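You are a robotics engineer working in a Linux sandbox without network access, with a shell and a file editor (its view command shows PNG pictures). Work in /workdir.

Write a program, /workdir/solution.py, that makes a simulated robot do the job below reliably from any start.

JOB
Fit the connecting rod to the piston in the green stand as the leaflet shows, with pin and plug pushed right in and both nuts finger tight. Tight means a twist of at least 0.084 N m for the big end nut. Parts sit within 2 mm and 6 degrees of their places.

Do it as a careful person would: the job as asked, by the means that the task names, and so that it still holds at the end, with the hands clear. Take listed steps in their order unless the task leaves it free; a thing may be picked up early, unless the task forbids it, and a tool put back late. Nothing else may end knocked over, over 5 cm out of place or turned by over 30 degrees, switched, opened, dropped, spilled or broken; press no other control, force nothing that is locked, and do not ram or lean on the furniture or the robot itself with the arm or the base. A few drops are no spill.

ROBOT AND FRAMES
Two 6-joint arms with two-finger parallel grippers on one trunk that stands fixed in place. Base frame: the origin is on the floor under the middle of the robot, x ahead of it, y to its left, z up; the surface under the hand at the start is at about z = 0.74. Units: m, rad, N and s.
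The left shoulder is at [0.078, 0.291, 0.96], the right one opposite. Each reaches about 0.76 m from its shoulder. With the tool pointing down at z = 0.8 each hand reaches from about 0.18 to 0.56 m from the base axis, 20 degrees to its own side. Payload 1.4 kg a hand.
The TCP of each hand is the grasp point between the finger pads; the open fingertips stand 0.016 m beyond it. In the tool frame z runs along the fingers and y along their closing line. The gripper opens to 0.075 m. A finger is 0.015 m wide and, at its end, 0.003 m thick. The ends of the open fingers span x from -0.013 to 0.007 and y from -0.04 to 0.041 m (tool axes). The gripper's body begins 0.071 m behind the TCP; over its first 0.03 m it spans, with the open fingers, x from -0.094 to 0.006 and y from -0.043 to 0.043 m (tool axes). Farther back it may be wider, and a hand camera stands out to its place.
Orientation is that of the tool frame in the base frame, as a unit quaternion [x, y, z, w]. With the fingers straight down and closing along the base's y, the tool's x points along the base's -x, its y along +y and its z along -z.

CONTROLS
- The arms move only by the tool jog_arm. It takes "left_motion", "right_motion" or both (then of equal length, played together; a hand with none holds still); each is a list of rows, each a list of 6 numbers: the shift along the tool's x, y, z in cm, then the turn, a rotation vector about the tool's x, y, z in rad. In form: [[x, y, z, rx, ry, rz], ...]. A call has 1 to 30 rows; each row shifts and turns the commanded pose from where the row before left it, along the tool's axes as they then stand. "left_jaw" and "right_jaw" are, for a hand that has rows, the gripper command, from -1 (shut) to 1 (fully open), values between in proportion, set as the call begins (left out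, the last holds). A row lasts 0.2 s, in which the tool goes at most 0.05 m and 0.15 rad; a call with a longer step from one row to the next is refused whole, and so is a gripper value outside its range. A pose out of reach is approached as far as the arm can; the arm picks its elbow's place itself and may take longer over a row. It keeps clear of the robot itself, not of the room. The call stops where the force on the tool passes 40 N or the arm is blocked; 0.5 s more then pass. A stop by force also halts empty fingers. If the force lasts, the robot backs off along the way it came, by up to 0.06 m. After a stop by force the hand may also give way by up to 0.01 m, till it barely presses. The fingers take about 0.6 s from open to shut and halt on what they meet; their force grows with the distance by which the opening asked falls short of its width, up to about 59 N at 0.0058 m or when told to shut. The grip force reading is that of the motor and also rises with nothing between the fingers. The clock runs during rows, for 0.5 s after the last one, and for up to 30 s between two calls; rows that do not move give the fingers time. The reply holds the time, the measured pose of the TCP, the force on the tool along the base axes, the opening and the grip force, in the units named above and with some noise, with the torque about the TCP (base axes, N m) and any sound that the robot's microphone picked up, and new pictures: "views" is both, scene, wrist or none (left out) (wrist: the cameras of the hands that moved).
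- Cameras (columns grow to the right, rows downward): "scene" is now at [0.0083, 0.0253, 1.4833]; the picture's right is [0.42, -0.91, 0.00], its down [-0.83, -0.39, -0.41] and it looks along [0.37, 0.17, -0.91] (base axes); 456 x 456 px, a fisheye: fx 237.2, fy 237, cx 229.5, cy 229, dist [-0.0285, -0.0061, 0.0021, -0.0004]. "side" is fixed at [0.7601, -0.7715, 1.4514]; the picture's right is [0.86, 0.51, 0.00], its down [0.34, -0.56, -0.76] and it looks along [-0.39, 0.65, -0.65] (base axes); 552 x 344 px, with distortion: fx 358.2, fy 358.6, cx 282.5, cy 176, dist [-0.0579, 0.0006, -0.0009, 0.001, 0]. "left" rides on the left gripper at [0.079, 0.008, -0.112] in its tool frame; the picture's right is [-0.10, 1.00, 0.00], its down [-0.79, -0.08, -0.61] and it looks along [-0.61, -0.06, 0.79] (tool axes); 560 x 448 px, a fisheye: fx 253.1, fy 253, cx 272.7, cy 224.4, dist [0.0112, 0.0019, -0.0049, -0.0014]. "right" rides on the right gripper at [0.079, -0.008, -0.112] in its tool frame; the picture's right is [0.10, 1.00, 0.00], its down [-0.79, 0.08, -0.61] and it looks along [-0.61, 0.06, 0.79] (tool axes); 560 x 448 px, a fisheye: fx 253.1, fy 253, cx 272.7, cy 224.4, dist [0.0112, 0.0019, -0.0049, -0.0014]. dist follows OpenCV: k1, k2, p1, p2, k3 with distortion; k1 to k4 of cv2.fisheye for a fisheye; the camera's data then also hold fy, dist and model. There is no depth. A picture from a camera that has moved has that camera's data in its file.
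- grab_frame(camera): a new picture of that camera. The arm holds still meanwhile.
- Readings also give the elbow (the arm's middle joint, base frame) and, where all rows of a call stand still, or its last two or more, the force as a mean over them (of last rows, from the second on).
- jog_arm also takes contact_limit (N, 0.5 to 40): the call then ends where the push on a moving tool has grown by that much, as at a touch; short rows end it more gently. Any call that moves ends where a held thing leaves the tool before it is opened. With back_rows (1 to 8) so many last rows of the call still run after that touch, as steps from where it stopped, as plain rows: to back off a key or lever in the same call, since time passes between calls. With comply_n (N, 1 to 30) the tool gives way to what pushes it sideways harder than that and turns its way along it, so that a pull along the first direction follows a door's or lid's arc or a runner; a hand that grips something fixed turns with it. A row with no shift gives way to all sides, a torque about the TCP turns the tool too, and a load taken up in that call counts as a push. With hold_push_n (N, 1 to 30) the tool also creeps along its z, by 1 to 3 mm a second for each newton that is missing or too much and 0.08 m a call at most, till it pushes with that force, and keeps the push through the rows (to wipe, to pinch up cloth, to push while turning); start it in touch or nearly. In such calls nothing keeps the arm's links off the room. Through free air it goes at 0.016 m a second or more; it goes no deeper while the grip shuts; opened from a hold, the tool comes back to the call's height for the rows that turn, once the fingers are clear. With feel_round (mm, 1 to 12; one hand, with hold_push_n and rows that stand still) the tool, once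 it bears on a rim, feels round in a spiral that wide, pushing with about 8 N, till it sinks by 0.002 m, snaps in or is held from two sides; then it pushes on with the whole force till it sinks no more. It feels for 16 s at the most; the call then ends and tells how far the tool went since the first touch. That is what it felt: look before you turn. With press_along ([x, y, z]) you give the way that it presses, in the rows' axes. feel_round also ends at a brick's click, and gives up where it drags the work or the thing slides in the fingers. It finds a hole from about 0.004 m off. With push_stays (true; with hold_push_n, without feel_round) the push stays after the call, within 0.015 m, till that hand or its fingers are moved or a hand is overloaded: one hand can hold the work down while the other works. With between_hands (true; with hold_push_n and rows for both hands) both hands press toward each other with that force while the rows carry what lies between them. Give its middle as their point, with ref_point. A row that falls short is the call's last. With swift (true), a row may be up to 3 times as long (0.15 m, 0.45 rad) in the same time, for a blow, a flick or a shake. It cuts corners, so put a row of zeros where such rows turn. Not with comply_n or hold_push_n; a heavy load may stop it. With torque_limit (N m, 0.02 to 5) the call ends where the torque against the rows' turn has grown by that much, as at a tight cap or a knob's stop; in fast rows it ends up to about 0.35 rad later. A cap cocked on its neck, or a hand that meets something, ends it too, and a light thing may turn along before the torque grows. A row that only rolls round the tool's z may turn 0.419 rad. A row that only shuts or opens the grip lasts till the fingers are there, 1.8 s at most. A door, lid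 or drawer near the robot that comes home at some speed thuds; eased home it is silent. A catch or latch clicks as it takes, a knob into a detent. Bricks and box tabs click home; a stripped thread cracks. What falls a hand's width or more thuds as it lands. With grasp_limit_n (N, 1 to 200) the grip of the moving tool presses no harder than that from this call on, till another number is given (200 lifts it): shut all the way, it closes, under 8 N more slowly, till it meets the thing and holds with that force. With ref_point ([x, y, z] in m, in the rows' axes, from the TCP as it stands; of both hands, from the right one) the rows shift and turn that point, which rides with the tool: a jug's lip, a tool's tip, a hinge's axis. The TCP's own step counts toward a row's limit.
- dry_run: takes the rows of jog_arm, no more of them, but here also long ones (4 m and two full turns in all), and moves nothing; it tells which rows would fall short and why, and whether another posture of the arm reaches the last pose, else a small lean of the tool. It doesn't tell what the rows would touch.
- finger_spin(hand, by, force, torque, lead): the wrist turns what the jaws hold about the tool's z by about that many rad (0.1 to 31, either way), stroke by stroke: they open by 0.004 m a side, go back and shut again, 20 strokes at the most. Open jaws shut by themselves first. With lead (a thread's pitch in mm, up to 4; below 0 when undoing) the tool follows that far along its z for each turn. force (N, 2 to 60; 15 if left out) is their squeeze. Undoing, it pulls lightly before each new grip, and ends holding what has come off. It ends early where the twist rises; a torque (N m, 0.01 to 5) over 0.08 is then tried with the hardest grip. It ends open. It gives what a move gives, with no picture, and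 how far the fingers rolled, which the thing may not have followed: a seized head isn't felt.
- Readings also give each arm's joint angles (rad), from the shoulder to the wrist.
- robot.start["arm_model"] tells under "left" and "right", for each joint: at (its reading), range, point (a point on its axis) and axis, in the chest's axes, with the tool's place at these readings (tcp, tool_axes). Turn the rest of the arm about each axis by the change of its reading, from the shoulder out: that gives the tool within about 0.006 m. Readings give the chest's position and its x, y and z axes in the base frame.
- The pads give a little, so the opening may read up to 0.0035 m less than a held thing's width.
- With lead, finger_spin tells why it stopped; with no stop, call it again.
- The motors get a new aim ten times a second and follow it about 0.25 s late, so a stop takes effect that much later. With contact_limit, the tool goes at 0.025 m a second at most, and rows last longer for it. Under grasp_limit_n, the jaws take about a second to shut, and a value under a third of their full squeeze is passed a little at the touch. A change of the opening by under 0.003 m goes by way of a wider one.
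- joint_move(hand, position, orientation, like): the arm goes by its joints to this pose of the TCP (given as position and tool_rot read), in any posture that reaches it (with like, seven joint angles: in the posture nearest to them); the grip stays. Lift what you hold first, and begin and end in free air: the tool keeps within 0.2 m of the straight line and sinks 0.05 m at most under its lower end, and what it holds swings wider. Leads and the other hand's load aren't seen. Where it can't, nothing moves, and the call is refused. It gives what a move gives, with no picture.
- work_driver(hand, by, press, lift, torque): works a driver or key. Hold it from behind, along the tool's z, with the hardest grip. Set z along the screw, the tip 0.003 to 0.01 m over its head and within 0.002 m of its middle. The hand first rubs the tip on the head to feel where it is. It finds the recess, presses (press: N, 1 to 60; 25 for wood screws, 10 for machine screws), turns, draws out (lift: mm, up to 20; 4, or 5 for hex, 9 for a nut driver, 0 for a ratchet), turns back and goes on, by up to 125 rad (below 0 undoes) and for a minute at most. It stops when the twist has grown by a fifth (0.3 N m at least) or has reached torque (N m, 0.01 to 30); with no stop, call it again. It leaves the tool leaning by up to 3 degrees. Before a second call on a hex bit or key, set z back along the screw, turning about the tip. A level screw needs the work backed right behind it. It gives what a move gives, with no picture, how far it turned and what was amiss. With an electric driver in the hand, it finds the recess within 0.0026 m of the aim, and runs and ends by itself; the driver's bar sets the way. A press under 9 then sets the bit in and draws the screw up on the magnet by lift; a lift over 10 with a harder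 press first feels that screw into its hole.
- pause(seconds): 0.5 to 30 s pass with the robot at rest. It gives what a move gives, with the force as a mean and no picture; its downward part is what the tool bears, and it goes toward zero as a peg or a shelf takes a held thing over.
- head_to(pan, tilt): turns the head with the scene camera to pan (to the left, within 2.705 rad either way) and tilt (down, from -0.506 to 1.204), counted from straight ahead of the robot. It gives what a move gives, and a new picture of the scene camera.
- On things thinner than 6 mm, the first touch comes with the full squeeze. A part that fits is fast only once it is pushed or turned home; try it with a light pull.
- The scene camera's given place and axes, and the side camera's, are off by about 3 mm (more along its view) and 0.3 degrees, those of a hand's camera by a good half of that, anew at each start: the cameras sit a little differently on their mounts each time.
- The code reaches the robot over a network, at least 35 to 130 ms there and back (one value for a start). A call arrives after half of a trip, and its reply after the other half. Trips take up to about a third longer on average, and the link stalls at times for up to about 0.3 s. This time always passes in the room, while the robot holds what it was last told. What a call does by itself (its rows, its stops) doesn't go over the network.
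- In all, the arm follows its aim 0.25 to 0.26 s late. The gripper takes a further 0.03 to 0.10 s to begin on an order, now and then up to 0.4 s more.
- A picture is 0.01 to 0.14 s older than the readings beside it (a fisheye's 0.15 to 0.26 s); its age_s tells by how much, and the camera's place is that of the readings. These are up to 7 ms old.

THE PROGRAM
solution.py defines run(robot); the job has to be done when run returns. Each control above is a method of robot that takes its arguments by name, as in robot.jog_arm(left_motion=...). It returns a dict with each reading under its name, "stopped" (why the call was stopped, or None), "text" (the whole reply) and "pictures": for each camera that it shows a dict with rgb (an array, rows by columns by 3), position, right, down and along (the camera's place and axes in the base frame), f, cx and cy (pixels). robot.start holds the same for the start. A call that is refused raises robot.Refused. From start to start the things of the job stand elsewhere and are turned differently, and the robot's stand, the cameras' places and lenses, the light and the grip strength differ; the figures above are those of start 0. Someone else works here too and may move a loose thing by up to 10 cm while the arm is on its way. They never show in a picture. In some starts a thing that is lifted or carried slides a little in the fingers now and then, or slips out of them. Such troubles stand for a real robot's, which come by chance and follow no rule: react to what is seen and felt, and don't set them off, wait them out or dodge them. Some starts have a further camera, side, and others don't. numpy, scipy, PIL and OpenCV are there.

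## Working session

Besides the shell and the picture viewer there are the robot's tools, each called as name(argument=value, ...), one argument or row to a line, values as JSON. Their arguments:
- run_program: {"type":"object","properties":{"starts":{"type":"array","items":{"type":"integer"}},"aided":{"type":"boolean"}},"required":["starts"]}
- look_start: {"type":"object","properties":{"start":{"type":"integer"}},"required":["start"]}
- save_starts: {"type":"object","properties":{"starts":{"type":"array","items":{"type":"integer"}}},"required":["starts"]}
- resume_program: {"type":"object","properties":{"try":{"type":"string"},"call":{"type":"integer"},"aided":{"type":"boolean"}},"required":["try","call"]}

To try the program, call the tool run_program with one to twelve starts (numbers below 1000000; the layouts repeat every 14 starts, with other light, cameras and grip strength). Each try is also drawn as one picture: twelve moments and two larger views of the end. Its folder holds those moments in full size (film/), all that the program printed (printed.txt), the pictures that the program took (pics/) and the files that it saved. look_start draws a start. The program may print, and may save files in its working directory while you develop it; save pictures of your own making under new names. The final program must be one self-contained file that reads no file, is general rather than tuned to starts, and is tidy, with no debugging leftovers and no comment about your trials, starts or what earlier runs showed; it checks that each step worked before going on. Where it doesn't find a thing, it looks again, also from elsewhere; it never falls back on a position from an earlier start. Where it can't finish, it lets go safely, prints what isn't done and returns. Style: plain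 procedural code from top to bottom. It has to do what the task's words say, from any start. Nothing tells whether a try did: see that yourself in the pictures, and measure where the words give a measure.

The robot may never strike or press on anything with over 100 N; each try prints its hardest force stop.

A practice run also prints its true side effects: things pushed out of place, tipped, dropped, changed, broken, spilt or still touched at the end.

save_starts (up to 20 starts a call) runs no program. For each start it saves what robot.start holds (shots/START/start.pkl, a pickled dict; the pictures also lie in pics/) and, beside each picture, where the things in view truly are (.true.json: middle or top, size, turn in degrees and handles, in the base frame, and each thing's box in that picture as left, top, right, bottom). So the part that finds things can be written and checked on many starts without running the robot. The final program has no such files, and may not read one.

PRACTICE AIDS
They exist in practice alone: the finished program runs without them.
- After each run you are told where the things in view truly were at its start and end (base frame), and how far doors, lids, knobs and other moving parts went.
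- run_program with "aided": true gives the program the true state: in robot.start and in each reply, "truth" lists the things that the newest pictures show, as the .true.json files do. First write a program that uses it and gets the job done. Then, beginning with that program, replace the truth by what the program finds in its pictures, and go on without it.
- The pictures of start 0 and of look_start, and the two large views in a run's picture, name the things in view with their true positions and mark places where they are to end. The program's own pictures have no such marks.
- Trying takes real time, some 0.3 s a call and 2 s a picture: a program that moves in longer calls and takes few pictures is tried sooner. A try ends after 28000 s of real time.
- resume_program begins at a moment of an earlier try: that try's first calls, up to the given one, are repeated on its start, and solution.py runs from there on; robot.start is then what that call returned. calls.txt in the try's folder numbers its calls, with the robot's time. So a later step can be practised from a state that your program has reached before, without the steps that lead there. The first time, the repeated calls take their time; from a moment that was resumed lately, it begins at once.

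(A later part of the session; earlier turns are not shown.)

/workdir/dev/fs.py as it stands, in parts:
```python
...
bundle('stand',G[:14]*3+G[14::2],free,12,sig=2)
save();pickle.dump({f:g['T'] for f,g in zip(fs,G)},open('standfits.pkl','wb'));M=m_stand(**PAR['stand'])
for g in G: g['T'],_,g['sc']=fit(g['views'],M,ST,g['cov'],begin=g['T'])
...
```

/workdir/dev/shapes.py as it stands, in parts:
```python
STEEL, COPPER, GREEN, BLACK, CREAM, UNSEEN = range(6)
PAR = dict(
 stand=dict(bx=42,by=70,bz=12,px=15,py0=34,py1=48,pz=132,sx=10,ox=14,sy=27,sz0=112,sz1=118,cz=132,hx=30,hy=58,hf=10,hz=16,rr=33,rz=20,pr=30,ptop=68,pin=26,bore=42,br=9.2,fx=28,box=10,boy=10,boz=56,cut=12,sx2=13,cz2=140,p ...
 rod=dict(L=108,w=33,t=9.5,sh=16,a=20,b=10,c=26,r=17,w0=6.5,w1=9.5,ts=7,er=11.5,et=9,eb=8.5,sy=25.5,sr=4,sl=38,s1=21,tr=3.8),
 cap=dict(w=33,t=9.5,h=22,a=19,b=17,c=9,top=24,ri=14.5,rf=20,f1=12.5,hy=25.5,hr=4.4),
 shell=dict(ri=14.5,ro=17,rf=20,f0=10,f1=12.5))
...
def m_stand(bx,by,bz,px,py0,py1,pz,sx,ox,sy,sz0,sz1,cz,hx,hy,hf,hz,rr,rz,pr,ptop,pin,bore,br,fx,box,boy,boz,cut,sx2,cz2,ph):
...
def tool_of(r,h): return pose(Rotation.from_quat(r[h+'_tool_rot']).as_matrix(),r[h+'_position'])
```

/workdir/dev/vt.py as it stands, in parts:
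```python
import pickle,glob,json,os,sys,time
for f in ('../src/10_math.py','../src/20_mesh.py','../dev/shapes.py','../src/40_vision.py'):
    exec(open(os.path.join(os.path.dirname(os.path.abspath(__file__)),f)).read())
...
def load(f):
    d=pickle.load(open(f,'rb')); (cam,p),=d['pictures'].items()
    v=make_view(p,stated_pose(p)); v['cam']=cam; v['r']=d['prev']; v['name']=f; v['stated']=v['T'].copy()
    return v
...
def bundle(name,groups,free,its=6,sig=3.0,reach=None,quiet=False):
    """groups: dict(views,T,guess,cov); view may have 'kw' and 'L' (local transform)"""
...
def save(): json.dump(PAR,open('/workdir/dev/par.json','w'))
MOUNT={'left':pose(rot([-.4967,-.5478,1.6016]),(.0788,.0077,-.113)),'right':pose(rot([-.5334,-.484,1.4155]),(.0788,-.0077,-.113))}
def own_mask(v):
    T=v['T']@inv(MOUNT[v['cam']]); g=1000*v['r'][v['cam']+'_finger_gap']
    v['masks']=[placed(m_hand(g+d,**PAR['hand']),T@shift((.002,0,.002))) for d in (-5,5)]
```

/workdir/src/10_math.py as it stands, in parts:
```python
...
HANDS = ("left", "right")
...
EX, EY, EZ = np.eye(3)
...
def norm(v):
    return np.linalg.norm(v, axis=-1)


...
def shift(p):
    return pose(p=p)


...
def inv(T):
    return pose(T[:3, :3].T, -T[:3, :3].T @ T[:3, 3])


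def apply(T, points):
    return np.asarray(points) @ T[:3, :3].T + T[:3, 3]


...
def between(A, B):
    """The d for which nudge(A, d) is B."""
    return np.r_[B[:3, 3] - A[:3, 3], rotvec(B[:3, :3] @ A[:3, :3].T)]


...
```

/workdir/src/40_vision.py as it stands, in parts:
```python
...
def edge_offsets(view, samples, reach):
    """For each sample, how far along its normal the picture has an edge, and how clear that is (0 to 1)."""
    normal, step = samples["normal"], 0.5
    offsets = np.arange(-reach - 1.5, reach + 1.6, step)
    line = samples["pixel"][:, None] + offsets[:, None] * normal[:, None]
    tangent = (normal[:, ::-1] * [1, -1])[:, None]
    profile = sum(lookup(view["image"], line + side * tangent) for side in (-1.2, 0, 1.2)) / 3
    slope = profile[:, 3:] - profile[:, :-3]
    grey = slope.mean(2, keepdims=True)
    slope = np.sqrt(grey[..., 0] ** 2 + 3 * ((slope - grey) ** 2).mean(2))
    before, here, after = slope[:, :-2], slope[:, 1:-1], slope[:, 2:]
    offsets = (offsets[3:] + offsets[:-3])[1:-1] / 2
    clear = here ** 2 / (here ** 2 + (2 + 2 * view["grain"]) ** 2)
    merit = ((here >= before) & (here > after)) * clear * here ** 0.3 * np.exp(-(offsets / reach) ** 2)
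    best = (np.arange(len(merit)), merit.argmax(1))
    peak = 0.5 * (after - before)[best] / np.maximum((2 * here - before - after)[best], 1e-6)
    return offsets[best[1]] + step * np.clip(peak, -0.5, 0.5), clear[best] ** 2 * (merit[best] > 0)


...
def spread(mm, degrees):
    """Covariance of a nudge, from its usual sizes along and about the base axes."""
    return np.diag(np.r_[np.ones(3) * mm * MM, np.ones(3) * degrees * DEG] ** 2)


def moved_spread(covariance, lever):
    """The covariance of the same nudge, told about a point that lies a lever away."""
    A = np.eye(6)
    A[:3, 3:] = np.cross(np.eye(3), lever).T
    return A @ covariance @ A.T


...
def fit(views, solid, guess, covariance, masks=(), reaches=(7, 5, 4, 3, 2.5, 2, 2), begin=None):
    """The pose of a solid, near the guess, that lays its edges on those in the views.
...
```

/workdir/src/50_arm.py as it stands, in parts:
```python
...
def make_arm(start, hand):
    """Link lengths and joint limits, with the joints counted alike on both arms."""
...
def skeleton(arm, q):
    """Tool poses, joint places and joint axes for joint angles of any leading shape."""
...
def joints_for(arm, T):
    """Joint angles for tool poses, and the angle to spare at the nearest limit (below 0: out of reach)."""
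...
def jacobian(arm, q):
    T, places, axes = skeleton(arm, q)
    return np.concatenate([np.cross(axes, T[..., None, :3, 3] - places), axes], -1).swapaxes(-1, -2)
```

View /workdir/v/b.png

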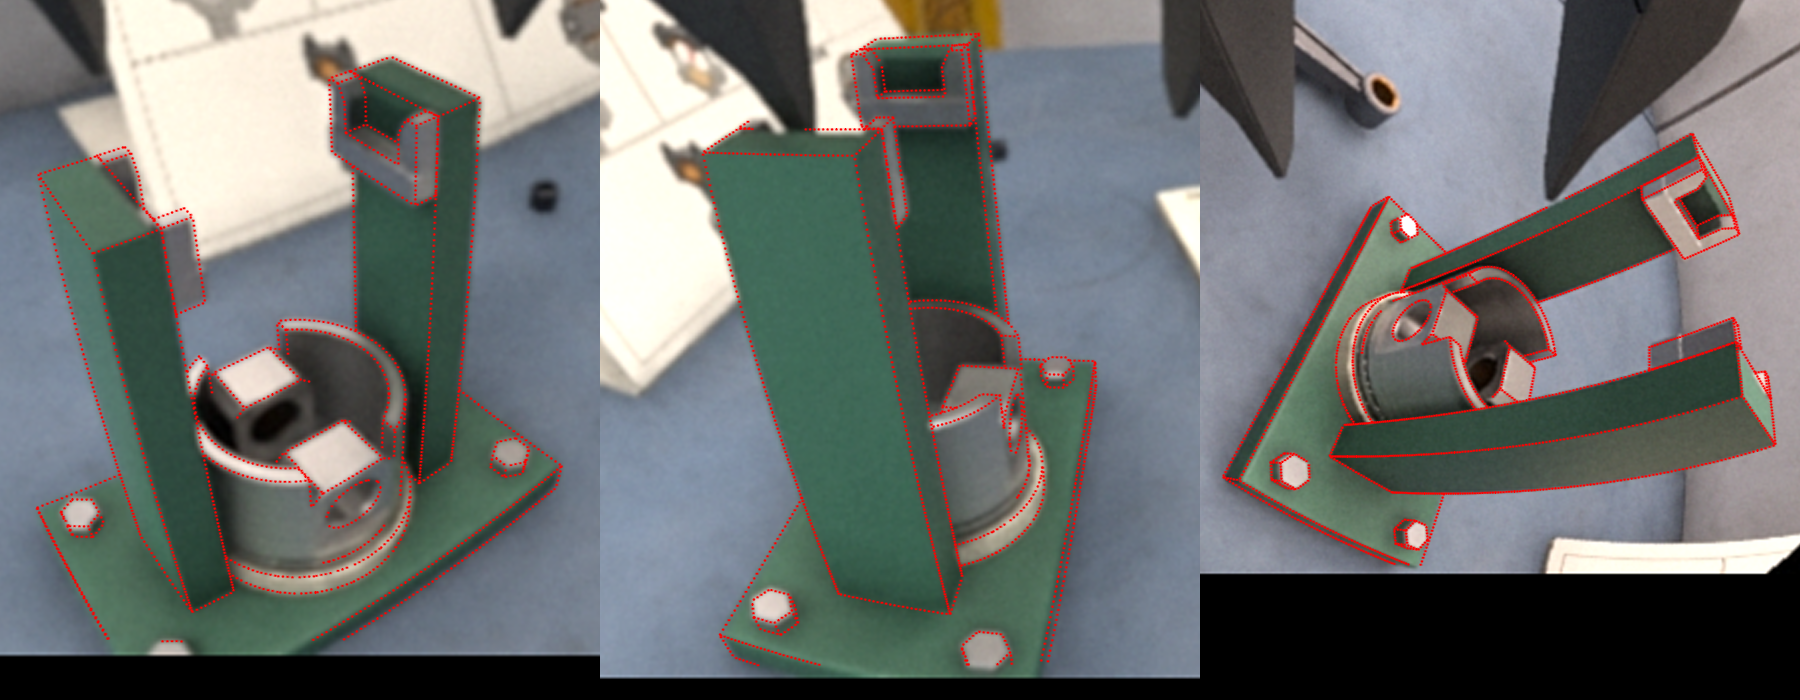

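```bash
cd /workdir/dev; cat > fs2.py <<'EOF'
from vt import *
import vt
ST=shift((.57,0,.74)); F=pickle.load(open('standfits.pkl','rb'))
k=72/PAR['stand']['by']
for p in PAR['stand']: PAR['stand'][p]*=k
PAR['stand']['ph']=0
G=[]
for f,T in F.items():
    v=load(f); own_mask(v); T=T.copy(); T[:3,3]=v['T'][:3,3]+k*(T[:3,3]-v['T'][:3,3])
    G.append(dict(views=[v],T=T,guess=ST,cov=moved_spread(spread(8,4),ST[:3,3]-tool_of(v['r'],v['cam'])[:3,3])))
free=[k for k in PAR['stand'] if k not in('by','ph')]
src=open('../src/40_vision.py').read()
for gam in (1.6,2.2,0.7,1.0):
    exec(src.replace("    slope = profile[:, 3:]","    level = profile.mean((1, 2), keepdims=True) + 1\n    profile = level * (profile / level) ** %f / %f\n    slope = profile[:, 3:]"%(gam,gam)),vt.__dict__)
    print(gam,end=' '); bundle('stand',G[:14]*2+G[14::2],free,4,reach=2)
M=m_stand(**PAR['stand']); out={}
for g in G:
    g['T'],I,sc=vt.fit(g['views'],M,ST,g['cov'],begin=g['T'],reaches=(3,2,2,2)); out[g['views'][0]['name']]=(g['T'],I,sc)
pickle.dump(out,open('standfits2.pkl','wb')); save()
EOF
python3 fs2.py | cut -c1-330
cat > fk.py <<'EOF'
from vt import *
exec(open('../src/50_arm.py').read())
np.set_printoptions(precision=1)
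ST=shift((.57,0,.74)); F=pickle.load(open('standfits2.pkl','rb'))
st=pickle.load(open('../shots/0/start.pkl','rb')); D={}
for s in (0,14,42,56,70):
    for h in HANDS:
        a=make_arm(st,h)
        vs=[load(f) for f in glob.glob(f'../runs/006_start{s}/own_{h[0]}*.pkl')]
        for v in vs: v['T']=MOUNT[h]; v['kw']=dict(gap={.038:37.5,.037:37.5}.get(v['r'][h+'_finger_gap'],1000*v['r'][h+'_finger_gap'])); v['only']=BLACK
        g=dict(views=vs,T=np.eye(4),guess=np.eye(4),cov=moved_spread(spread(1.7,.17),-MOUNT[h][:3,3]))
        bundle('hand',[g],['z0'],4,sig=1e-4,reach=8,quiet=True);bundle('hand',[g],['z0'],9,sig=1e-4,quiet=True)
        mount=inv(g['T'])@MOUNT[h]; L=[]
        for f in sorted(glob.glob(f'../runs/006_start{s}/stand_{h[0]}*.pkl')):
            v=load(f); T,I,sc=F[f]
            if sc<.55: continue
            true=ST@inv(T)@v['T']@inv(mount); rd=tool_of(v['r'],h)
            L.append(dict(true=true,rd=rd,q=joints_for(a,rd)[0],I=I,dq=v['r']['dq'],sc=sc,T=T,cam=v['T'],r=v['r']))
        D[s,h]=(a,mount,L)
        E=np.array([between(l['rd'],l['true']) for l in L])*1000
        Q=np.array([joints_for(a,l['true'])[0]-l['q'] for l in L])*1000
        print(s,h[0],'cart',E.mean(0),E.std(0),'joint',np.median(Q,0),Q.std(0))
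pickle.dump(D,open('kin.pkl','wb'))
EOF
python3 fk.py
```

```text
1.6 stand score 0.733 bx=42.21 by=72.00 bz=12.91 px=16.12 py0=33.77 py1=47.42 pz=148.41 sx=10.09 ox=16.09 sy=27.50 sz0=127.20 sz1=135.54 cz=148.44 hx=29.22 hy=60.57 hf=10.36 hz=19.24 rr=33.05 rz=23.06 pr=30.17 ptop=67.71 pin=26.07 bore=45.22 br=9.03 fx=27.21 box=10.19 boy=9.26 boz=58.56 cut=13.10 sx2=12.64 cz2=144.13 ph=0.00
2.2 stand score 0.733 bx=42.16 by=72.00 bz=13.06 px=16.20 py0=33.68 py1=47.45 pz=148.46 sx=10.21 ox=16.11 sy=27.49 sz0=127.24 sz1=135.48 cz=148.44 hx=29.23 hy=60.52 hf=10.18 hz=19.35 rr=32.91 rz=22.97 pr=30.10 ptop=67.81 pin=26.21 bore=45.46 br=9.13 fx=27.17 box=10.44 boy=9.10 boz=58.61 cut=13.07 sx2=12.72 cz2=144.26 ph=0.00
0.7 stand score 0.716 bx=42.17 by=72.00 bz=12.69 px=15.95 py0=33.89 py1=47.32 pz=148.20 sx=9.86 ox=16.05 sy=27.57 sz0=127.12 sz1=135.57 cz=148.35 hx=29.19 hy=60.60 hf=10.32 hz=19.27 rr=33.08 rz=23.10 pr=30.23 ptop=67.60 pin=25.75 bore=44.97 br=9.00 fx=27.31 box=9.68 boy=9.48 boz=58.50 cut=13.11 sx2=12.42 cz2=143.91 ph=0.00
1.0 stand score 0.725 bx=42.19 by=72.00 bz=12.73 px=16.01 py0=33.84 py1=47.35 pz=148.27 sx=9.92 ox=16.07 sy=27.58 sz0=127.14 sz1=135.58 cz=148.37 hx=29.20 hy=60.59 hf=10.27 hz=19.28 rr=33.07 rz=23.11 pr=30.22 ptop=67.63 pin=25.86 bore=45.05 br=9.00 fx=27.29 box=9.82 boy=9.44 boz=58.51 cut=13.11 sx2=12.44 cz2=143.92 ph=0.00
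0 l cart [ -3.8   0.8   1.5 -18.5 -15.7   4.5] [1.7 1.6 2.1 9.  5.8 8.3] joint [ -3.  -23.3  41.3 -41.4   0.  -11. ] [ 4.   9.9 13.2 15.5  6.6  9.4]
0 r cart [  1.5  -3.6  -7.4 -30.7  25.5 -23.6] [ 1.8  2.2  2.2  9.4 19.4  7.6] joint [  0.6  26.5 -29.9  41.5  29.9  12.9] [ 5.7  7.4 18.8 26.6  7.4 17.1]
14 l cart [ -2.7   0.6   0.4 -20.  -13.    8. ] [1.2 1.7 2.2 7.  6.2 9.1] joint [ -2.1 -11.9  34.7 -47.1   0.3 -11.3] [ 3.9 11.5 17.2 15.   3.5 10.1]
14 r cart [  2.6  -3.3  -9.1 -31.4  25.1 -23.5] [ 1.6  2.7  2.7  8.1 23.9  4.2] joint [  0.2  28.8 -33.4  40.1  30.5   9.2] [ 5.8  4.1 11.1 30.1  7.7 16.8]
42 l cart [ -3.4  -0.2   1.7 -20.6 -14.4   3.1] [0.8 1.7 1.9 4.5 6.  7.4] joint [ -4.  -13.5  32.9 -42.3  -0.3  -8.9] [ 4.3 10.2 14.2 12.5  4.7  7.7]
42 r cart [  2.5  -3.9  -8.3 -33.5  22.5 -23.9] [ 2.1  2.4  2.4  8.8 18.2  4.4] joint [ -0.8  29.3 -30.8  39.4  26.7   2.1] [ 6.6  4.7  9.  19.7  8.8 11.5]
56 l cart [ -2.6   0.1   1.3 -20.5 -14.5   2.9] [1.3 1.4 1.7 5.1 6.9 9.1] joint [ -0.2  -9.1  33.9 -43.6   2.5  -8.3] [ 4.   9.8  7.5 12.8  5.1  9.8]
56 r cart [  2.6  -3.4  -8.5 -29.   25.1 -25.4] [ 1.9  2.4  2.7  7.8 20.2  6.1] joint [ -0.1  30.6 -32.8  40.   29.9  10.9] [ 6.   4.3 12.1 18.1  6.2 14.2]
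70 l cart [ -3.1   0.5   1.6 -19.  -12.2   3.2] [1.2 1.2 2.2 6.3 8.4 8.2] joint [ -0.3 -14.8  31.5 -42.9   1.6 -11.9] [ 3.6 12.3 21.8 23.1  4.1  9.4]
70 r cart [  1.4  -3.7  -7.6 -30.   22.2 -22.6] [ 1.6  1.9  2.7  8.8 23.6  8.7] joint [  1.   21.4 -23.3  31.6  31.9   9.3] [ 4.7  5.7 13.9 26.7  6.7 15.7]
```

```bash
cd /workdir/dev; sed -i 's|^    slope = profile\[:, 3:\] - profile\[:, :-3\]|    profile = profile ** 2 / (2 * profile.mean((1, 2), keepdims=True) + 2)\n&|' ../src/40_vision.py; python3 - <<'EOF'
s=open('fs2.py').read()
i=s.index("src=open"); j=s.index("M=m_stand")
s=s[:i]+"bundle('stand',G[:14]*2+G[14::2],free,5,reach=2)\n"+s[j:]
s=s.replace("F=pickle.load(open('standfits.pkl','rb'))","F={k:v[0] for k,v in pickle.load(open('standfits2.pkl','rb')).items()}")
open('fs2.py','w').write(s)
EOF
python3 fs2.py; python3 fh.py; python3 fk.py >/dev/null; cat > fk2.py <<'EOF'
from vt import *
exec(open('../src/50_arm.py').read())
np.set_printoptions(precision=1)
D=pickle.load(open('kin.pkl','rb'))
def grav(a,q):
    T,P,A=skeleton(a,q)
    ms=[((P[1]+P[2])/2,1.5,1),((P[2]+P[3])/2,1.0,2),((P[3]+P[4])/2,.45,3),(P[4]+T[:3,2]*.02,.35,4),(apply(T,[-.04,0,-.08]),.6,5)]
    return np.array([sum(np.cross(p-P[j],-9.8*m*EZ)@A[j] for p,m,k in ms if k>=j) for j in range(6)])
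def feats(a,l,kinds):
    q=l['q']; J=jacobian(a,q); g=grav(a,q); R=l['rd'][:3,:3]; out=[]
    for k in kinds:
        if k=='off': out.append(J)
        if k=='grav': out.append(J*(g/np.array([1,10,5,1.5,1,.1])))
        if k=='gsign': out.append(J*np.tanh(g/.05))
        if k=='dir': out.append(J*np.sign(l['dq']))
        if k=='lin': out.append(J*(q-[0,.8,1.2,.5,0,0]))
        if k[:3]=='sin': out+= [J*np.sin(int(k[3:])*q),J*np.cos(int(k[3:])*q)]
        if k=='tool': out.append(np.block([[R*.1,0*R],[0*R,R]]))
        if k=='base':
            A=np.eye(6); A[:3,3:]=np.cross(np.eye(3),l['rd'][:3,3]-a['base']).T; A[:3,:3]*=.1; out.append(A)
    return np.hstack(out)
if __name__=='__main__':
  for h in HANDS:
    keys=[k for k in D if k[1]==h]
    for kinds in (['off'],['off','grav'],['off','gsign'],['off','dir'],['off','lin'],['off','sin1'],['off','tool'],['off','base'],['off','grav','gsign','dir'],['off','grav','gsign','dir','lin'],['off','grav','gsign','dir','sin1','sin2'],['off','grav','gsign','dir','lin','tool','base']):
        X=[];Y=[]
        for i,k in enumerate(keys):
            a,m,L=D[k]
            for l in L:
                Z=np.zeros((6,9*len(keys))); Z[:,9*i:9*i+6]=jacobian(a,l['q'])*.2; Z[:3,9*i+6:9*i+9]=l['rd'][:3,:3]*.03
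                X.append(np.hstack([feats(a,l,kinds),Z])); Y.append(between(l['rd'],l['true'])*1000)
        X=np.array(X);Y=np.array(Y); W0=np.array([1,1,1,.25,.25,.25]); w=np.ones(len(Y))
        for _ in range(6):
            A=(X*W0[:,None]*w[:,None,None]).reshape(-1,X.shape[2]); b=(Y*W0*w[:,None]).ravel()
            c=np.linalg.solve(A.T@A+np.eye(A.shape[1])/30**2,A.T@b); E=Y-X@c
            w=1/np.sqrt(1+(norm(E*W0)/3)**2)
        print(h[0],kinds,1.48*np.median(np.abs(E),0),E.std(0))
        if len(kinds) in(4,7): print(c[:-9*len(keys)].reshape(-1,6))
EOF
python3 fk2.py
```

```text
stand score 0.734 bx=42.16 by=72.00 bz=13.00 px=16.17 py0=33.71 py1=47.43 pz=148.42 sx=10.16 ox=16.11 sy=27.51 sz0=127.21 sz1=135.49 cz=148.42 hx=29.23 hy=60.53 hf=10.08 hz=19.39 rr=32.93 rz=23.00 pr=30.12 ptop=67.77 pin=26.17 bore=45.41 br=9.11 fx=27.19 box=10.37 boy=9.13 boz=58.59 cut=13.08 sx2=12.69 cz2=144.22 ph=0.00
hand score 0.568 z0=13.78 xa0=6.00 xb0=-3.00 t0=1.70 z1=-15.00 xa1=7.81 xb1=-26.31 t1=5.93 z2=-45.00 xa2=8.29 xb2=-44.34 t2=17.79 z3=-60.00 xa3=9.29 xb3=-83.64 t3=22.85 y0=0.00 y1=0.00 y2=0.00 y3=0.00
hand score 0.692 z0=13.84 xa0=6.25 xb0=-6.37 t0=3.02 z1=-15.00 xa1=8.31 xb1=-27.39 t1=6.15 z2=-45.00 xa2=8.57 xb2=-45.38 t2=18.28 z3=-60.00 xa3=9.55 xb3=-75.78 t3=23.23 y0=0.00 y1=0.00 y2=0.00 y3=0.00
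[1.58 0.91 1.74 1.9  1.62 1.9 ]
[-0.05  0.34 -0.49 -1.56 -0.45  0.05]
l ['off'] [1.5 1.5 1.8 4.  7.  6.8] [1.3 1.3 1.8 3.6 4.8 6.1]
l ['off', 'grav'] [1.5 1.5 1.5 4.2 7.7 6.9] [1.2 1.4 1.4 3.6 5.2 6. ]
l ['off', 'gsign'] [1.5 1.5 1.8 4.1 7.4 6.2] [1.3 1.3 1.8 3.6 5.  5.8]
l ['off', 'dir'] [1.1 1.  1.8 3.9 6.8 6.1] [1.2 1.2 1.8 3.5 4.8 5.5]
l ['off', 'lin'] [1.5 1.5 1.3 4.  6.9 6.4] [1.2 1.2 1.4 4.  5.2 5.7]
l ['off', 'sin1'] [1.5 1.5 1.3 4.6 7.5 6. ] [1.2 1.2 1.4 3.9 5.3 5.5]
l ['off', 'tool'] [1.5 1.4 1.5 4.1 5.  6.3] [1.2 1.3 1.8 3.9 3.8 6.1]
l ['off', 'base'] [1.  1.3 0.5 2.9 2.9 3.4] [0.8 1.1 0.6 3.2 2.9 3.7]
l ['off', 'grav', 'gsign', 'dir'] [1.2 1.1 1.5 3.7 7.7 5.6] [1.2 1.2 1.4 3.5 5.1 5.3]
[[ -0.4 -17.1  16.9 -32.6   3.  -13.2]
 [  0.   18.7  -6.5   1.8  -8.5  -3.9]
 [  0.  -17.1  16.9   2.4   2.4  -1.8]
 [ -1.8  -0.6  -0.4  -1.   -1.2  -2.1]]
l ['off', 'grav', 'gsign', 'dir', 'lin'] [1.  0.7 1.  4.2 6.6 5.4] [1.  0.9 1.3 4.6 4.8 5. ]
l ['off', 'grav', 'gsign', 'dir', 'sin1', 'sin2'] [0.8 0.7 1.2 4.4 6.7 5. ] [1.  0.9 1.3 4.4 4.7 4.8]
l ['off', 'grav', 'gsign', 'dir', 'lin', 'tool', 'base'] [0.4 0.4 0.3 1.8 1.9 1.9] [0.4 0.5 0.3 2.1 2.  1.9]
[[  2.3   1.2  -2.9 -21.9  13.5 -12.9]
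 [  0.   17.9   1.    6.   11.8  -2. ]
 [  0.    1.2  -2.9   3.2   0.9  -1.1]
 [ -2.4  -1.1  -0.5  -1.2  -1.5  -1.8]
 [  0.7  -0.8   4.6   0.4   0.   -1.4]
 [  4.   -4.2   7.6   1.9  -0.6 -11. ]
 [-74.9  22.  -10.5   3.3 -25.9   2.3]]
r ['off'] [1.3 1.6 0.9 3.5 6.9 5.9] [1.5 1.6 1.1 3.1 6.4 4.8]
r ['off', 'grav'] [1.1 1.6 1.2 3.7 6.4 6. ] [1.3 1.5 1.1 3.6 5.9 5. ]
r ['off', 'gsign'] [1.4 1.6 0.9 3.9 7.  5.8] [1.5 1.6 1.1 3.2 6.2 4.9]
r ['off', 'dir'] [0.9 0.8 0.9 3.2 6.7 5.7] [1.2 1.2 0.9 3.  6.2 4.2]
r ['off', 'lin'] [1.1 1.4 1.3 4.2 6.1 6.2] [1.2 1.3 1.2 3.8 5.7 4.8]
r ['off', 'sin1'] [1.  1.4 1.1 4.2 5.6 6. ] [1.2 1.3 1.2 3.8 5.7 4.7]
r ['off', 'tool'] [1.8 1.5 1.3 3.3 4.6 5. ] [1.5 1.5 1.3 2.8 5.  4.9]
r ['off', 'base'] [0.9 1.4 0.9 2.5 3.3 3.6] [0.8 1.2 0.8 2.7 3.3 3.7]
r ['off', 'grav', 'gsign', 'dir'] [0.9 0.8 0.9 3.3 7.1 5.8] [1.1 1.1 0.9 3.2 6.1 4.3]
[[  0.2  10.1 -12.1  18.6  29.9  12.7]
 [  0.    0.7  -1.7  11.2  -3.5  -0.8]
 [  0.   10.1 -12.1  18.6   0.7  -3.3]
 [ -2.6  -1.4  -0.1  -1.1  -1.   -2.6]]
r ['off', 'grav', 'gsign', 'dir', 'lin'] [0.7 0.6 0.7 3.2 5.3 5.1] [0.8 0.8 0.8 3.2 5.4 4.1]
r ['off', 'grav', 'gsign', 'dir', 'sin1', 'sin2'] [0.7 0.6 0.7 2.8 5.3 4.8] [0.8 0.9 0.8 3.1 5.3 4.1]
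r ['off', 'grav', 'gsign', 'dir', 'lin', 'tool', 'base'] [0.4 0.5 0.4 1.5 2.7 2.2] [0.5 0.5 0.4 2.  2.6 2.2]
[[  1.6   2.6  -5.2  20.7  27.8  13.3]
 [  0.   11.6   6.7  -1.1   8.9  -1.7]
 [  0.    2.6  -5.2  20.7   0.5   1.9]
 [ -2.5  -1.5  -0.3  -0.9  -1.   -1.4]
 [  4.5   3.8   7.2  -1.1   0.4  -0.5]
 [  9.3   5.6  17.3  -1.   -0.9  10.8]
 [ 58.9   5.7  -8.2  -3.3 -17.1   1.6]]
```

```bash
cd /workdir; ls; ls src dev runs; wc -l src/*.py dev/*.py; cat src/10_math.py src/20_mesh.py
```

```text
dev
pics
runs
shots
solution.py
src
start0
v
dev:
a2.py
a3.py
e1.py
e2.py
e3.py
e4.py
e5.py
fh.py
fk.py
fk2.py
fs.py
fs2.py
kin.pkl
kin.py
mv0.py
mv1.py
mv2.py
par.json
shapes.py
show.py
standfits.pkl
standfits2.pkl
vt.py

runs:
002_start0
003_start0
003_start1
003_start2
004_start0
004_start1
004_start2
004_start7
005_start0
005_start14
005_start28
006_start0
006_start14
006_start28
006_start42
006_start56
006_start70

src:
10_math.py
20_mesh.py
40_vision.py
50_arm.py
   80 src/10_math.py
   70 src/20_mesh.py
  222 src/40_vision.py
   66 src/50_arm.py
   24 dev/a2.py
   18 dev/a3.py
   16 dev/e1.py
   19 dev/e2.py
   40 dev/e3.py
   52 dev/e4.py
   29 dev/e5.py
   21 dev/fh.py
   23 dev/fk.py
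   38 dev/fk2.py
   18 dev/fs.py
   16 dev/fs2.py
   49 dev/kin.py
   25 dev/mv0.py
   21 dev/mv1.py
   62 dev/mv2.py
   45 dev/shapes.py
   19 dev/show.py
   67 dev/vt.py
 1040 total
import itertools

import cv2
import numpy as np
from scipy.spatial.transform import Rotation

HANDS = ("left", "right")
MM = 0.001
DEG = np.pi / 180
BENCH = 0.74
EX, EY, EZ = np.eye(3)


# ---------------------------------------------------------------- poses

def unit(v):
    v = np.asarray(v, float)
    return v / (np.linalg.norm(v, axis=-1, keepdims=True) + 1e-12)


def norm(v):
    return np.linalg.norm(v, axis=-1)


def rot(vector):
    return cv2.Rodrigues(np.array(vector, float))[0]


def rotvec(R):
    return Rotation.from_matrix(R).as_rotvec()


def pose(R=np.eye(3), p=(0, 0, 0)):
    T = np.eye(4)
    T[:3, :3], T[:3, 3] = R, p
    return T


def shift(p):
    return pose(p=p)


def turn(vector, about=np.zeros(3)):
    R = rot(vector)
    return pose(R, about - R @ about)


def inv(T):
    return pose(T[:3, :3].T, -T[:3, :3].T @ T[:3, 3])


def apply(T, points):
    return np.asarray(points) @ T[:3, :3].T + T[:3, 3]


def square(M):
    """The rotation nearest to M."""
    u, _, vt = np.linalg.svd(M)
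    return u @ vt


def nudge(T, d):
    """T shifted by d[:3] and turned by d[3:] about its own origin, both in base axes."""
    return pose(rot(d[3:]) @ T[:3, :3], T[:3, 3] + d[:3])


def between(A, B):
    """The d for which nudge(A, d) is B."""
    return np.r_[B[:3, 3] - A[:3, 3], rotvec(B[:3, :3] @ A[:3, :3].T)]


def blend(A, B, share):
    return nudge(A, share * between(A, B))


def tool_axes(heading, lean, roll=0.0):
    """Fingers that lean from straight down toward a heading; the camera trails below them."""
    return rot(EZ * heading) @ rot(-EY * lean) @ np.diag([-1.0, 1, -1]) @ rot(EZ * roll)


# ---------------------------------------------------------------- meshes

def loft(rings, paint, closed=False):
    """A solid whose skin runs through a row of equal polygons (mm): its triangles and its edges."""
    rings = np.asarray(rings, float) * MM
    n, m = rings.shape[:2]
    corners = rings.reshape(-1, 3)
    faces = [[i * m + j, i * m + (j + 1) % m, (i + 1) % n * m + (j + 1) % m, (i + 1) % n * m + j]
             for i in range(n if closed else n - 1) for j in range(m)]
    if not closed:
        faces += [list(range(m))[::-1], list(range((n - 1) * m, n * m))]
    owner = np.array([k for k, f in enumerate(faces) for _ in f[2:]])
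    tri = corners[[[f[0], f[i], f[i + 1]] for f in faces for i in range(1, len(f) - 1)]]
    area = np.cross(tri[:, 1] - tri[:, 0], tri[:, 2] - tri[:, 0]) * np.sign(np.linalg.det(tri).sum())
    normal = np.zeros((len(faces), 3))
    np.add.at(normal, owner, area / MM ** 2)
    normal = unit(normal)
    sides = {}
    for k, f in enumerate(faces):
        for a, b in zip(f, f[1:] + f[:1]):
            sides.setdefault((min(a, b), max(a, b)), []).append(k)
    return dict(tri=tri, normal=normal[owner], sign=np.sign((area * normal[owner]).sum(1)),
                tri_paint=np.full(len(tri), paint), edge=corners[list(sides)],
                flanks=normal[list(sides.values())], paint=np.full(len(sides), paint))


def join(*solids):
    return {key: np.concatenate([s[key] for s in solids]) for key in solids[0]}


def placed(solid, T):
    return dict(solid, tri=apply(T, solid["tri"]), edge=apply(T, solid["edge"]),
                normal=solid["normal"] @ T[:3, :3].T, flanks=solid["flanks"] @ T[:3, :3].T)


def plate(outline, x0, x1, paint):
    """An outline in y and z, drawn out along x."""
    return loft([[(x, y, z) for y, z in outline] for x in (x0, x1)], paint)


def cuboid(x, y, z, paint):
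    return plate([(y[0], z[0]), (y[1], z[0]), (y[1], z[1]), (y[0], z[1])], *x, paint)


def round_z(profile, paint, at=(0, 0), n=24):
    """A profile in radius and z, turned about an upright axis."""
    return loft([[(at[0] + r * np.cos(a), at[1] + r * np.sin(a), z) for r, z in profile]
                 for a in np.arange(n) * 2 * np.pi / n], paint, closed=True)


def round_x(profile, paint, half=0):
    """A profile in radius and x, turned about x: all round, or its upper (1) or lower (-1) half."""
    angles = np.linspace(0, half * np.pi, 17) if half else np.arange(24) * np.pi / 12
    return loft([[(x, r * np.cos(a), r * np.sin(a)) for r, x in profile] for a in angles], paint, closed=not half)


def tube(inner, outer, start, end):
    return [(inner, start), (outer, start), (outer, end), (inner, end)]


def hexagon(flats, z0, z1, paint, at=(0, 0), phase=0.0):
    r = flats / np.sqrt(3)
    return loft([[(at[0] + r * np.cos(a), at[1] + r * np.sin(a), z) for a in phase + np.arange(6) * np.pi / 3]
                 for z in (z0, z1)], paint)


def mirrored(half):
    return half + [(-y, z) for y, z in half[::-1]]
```

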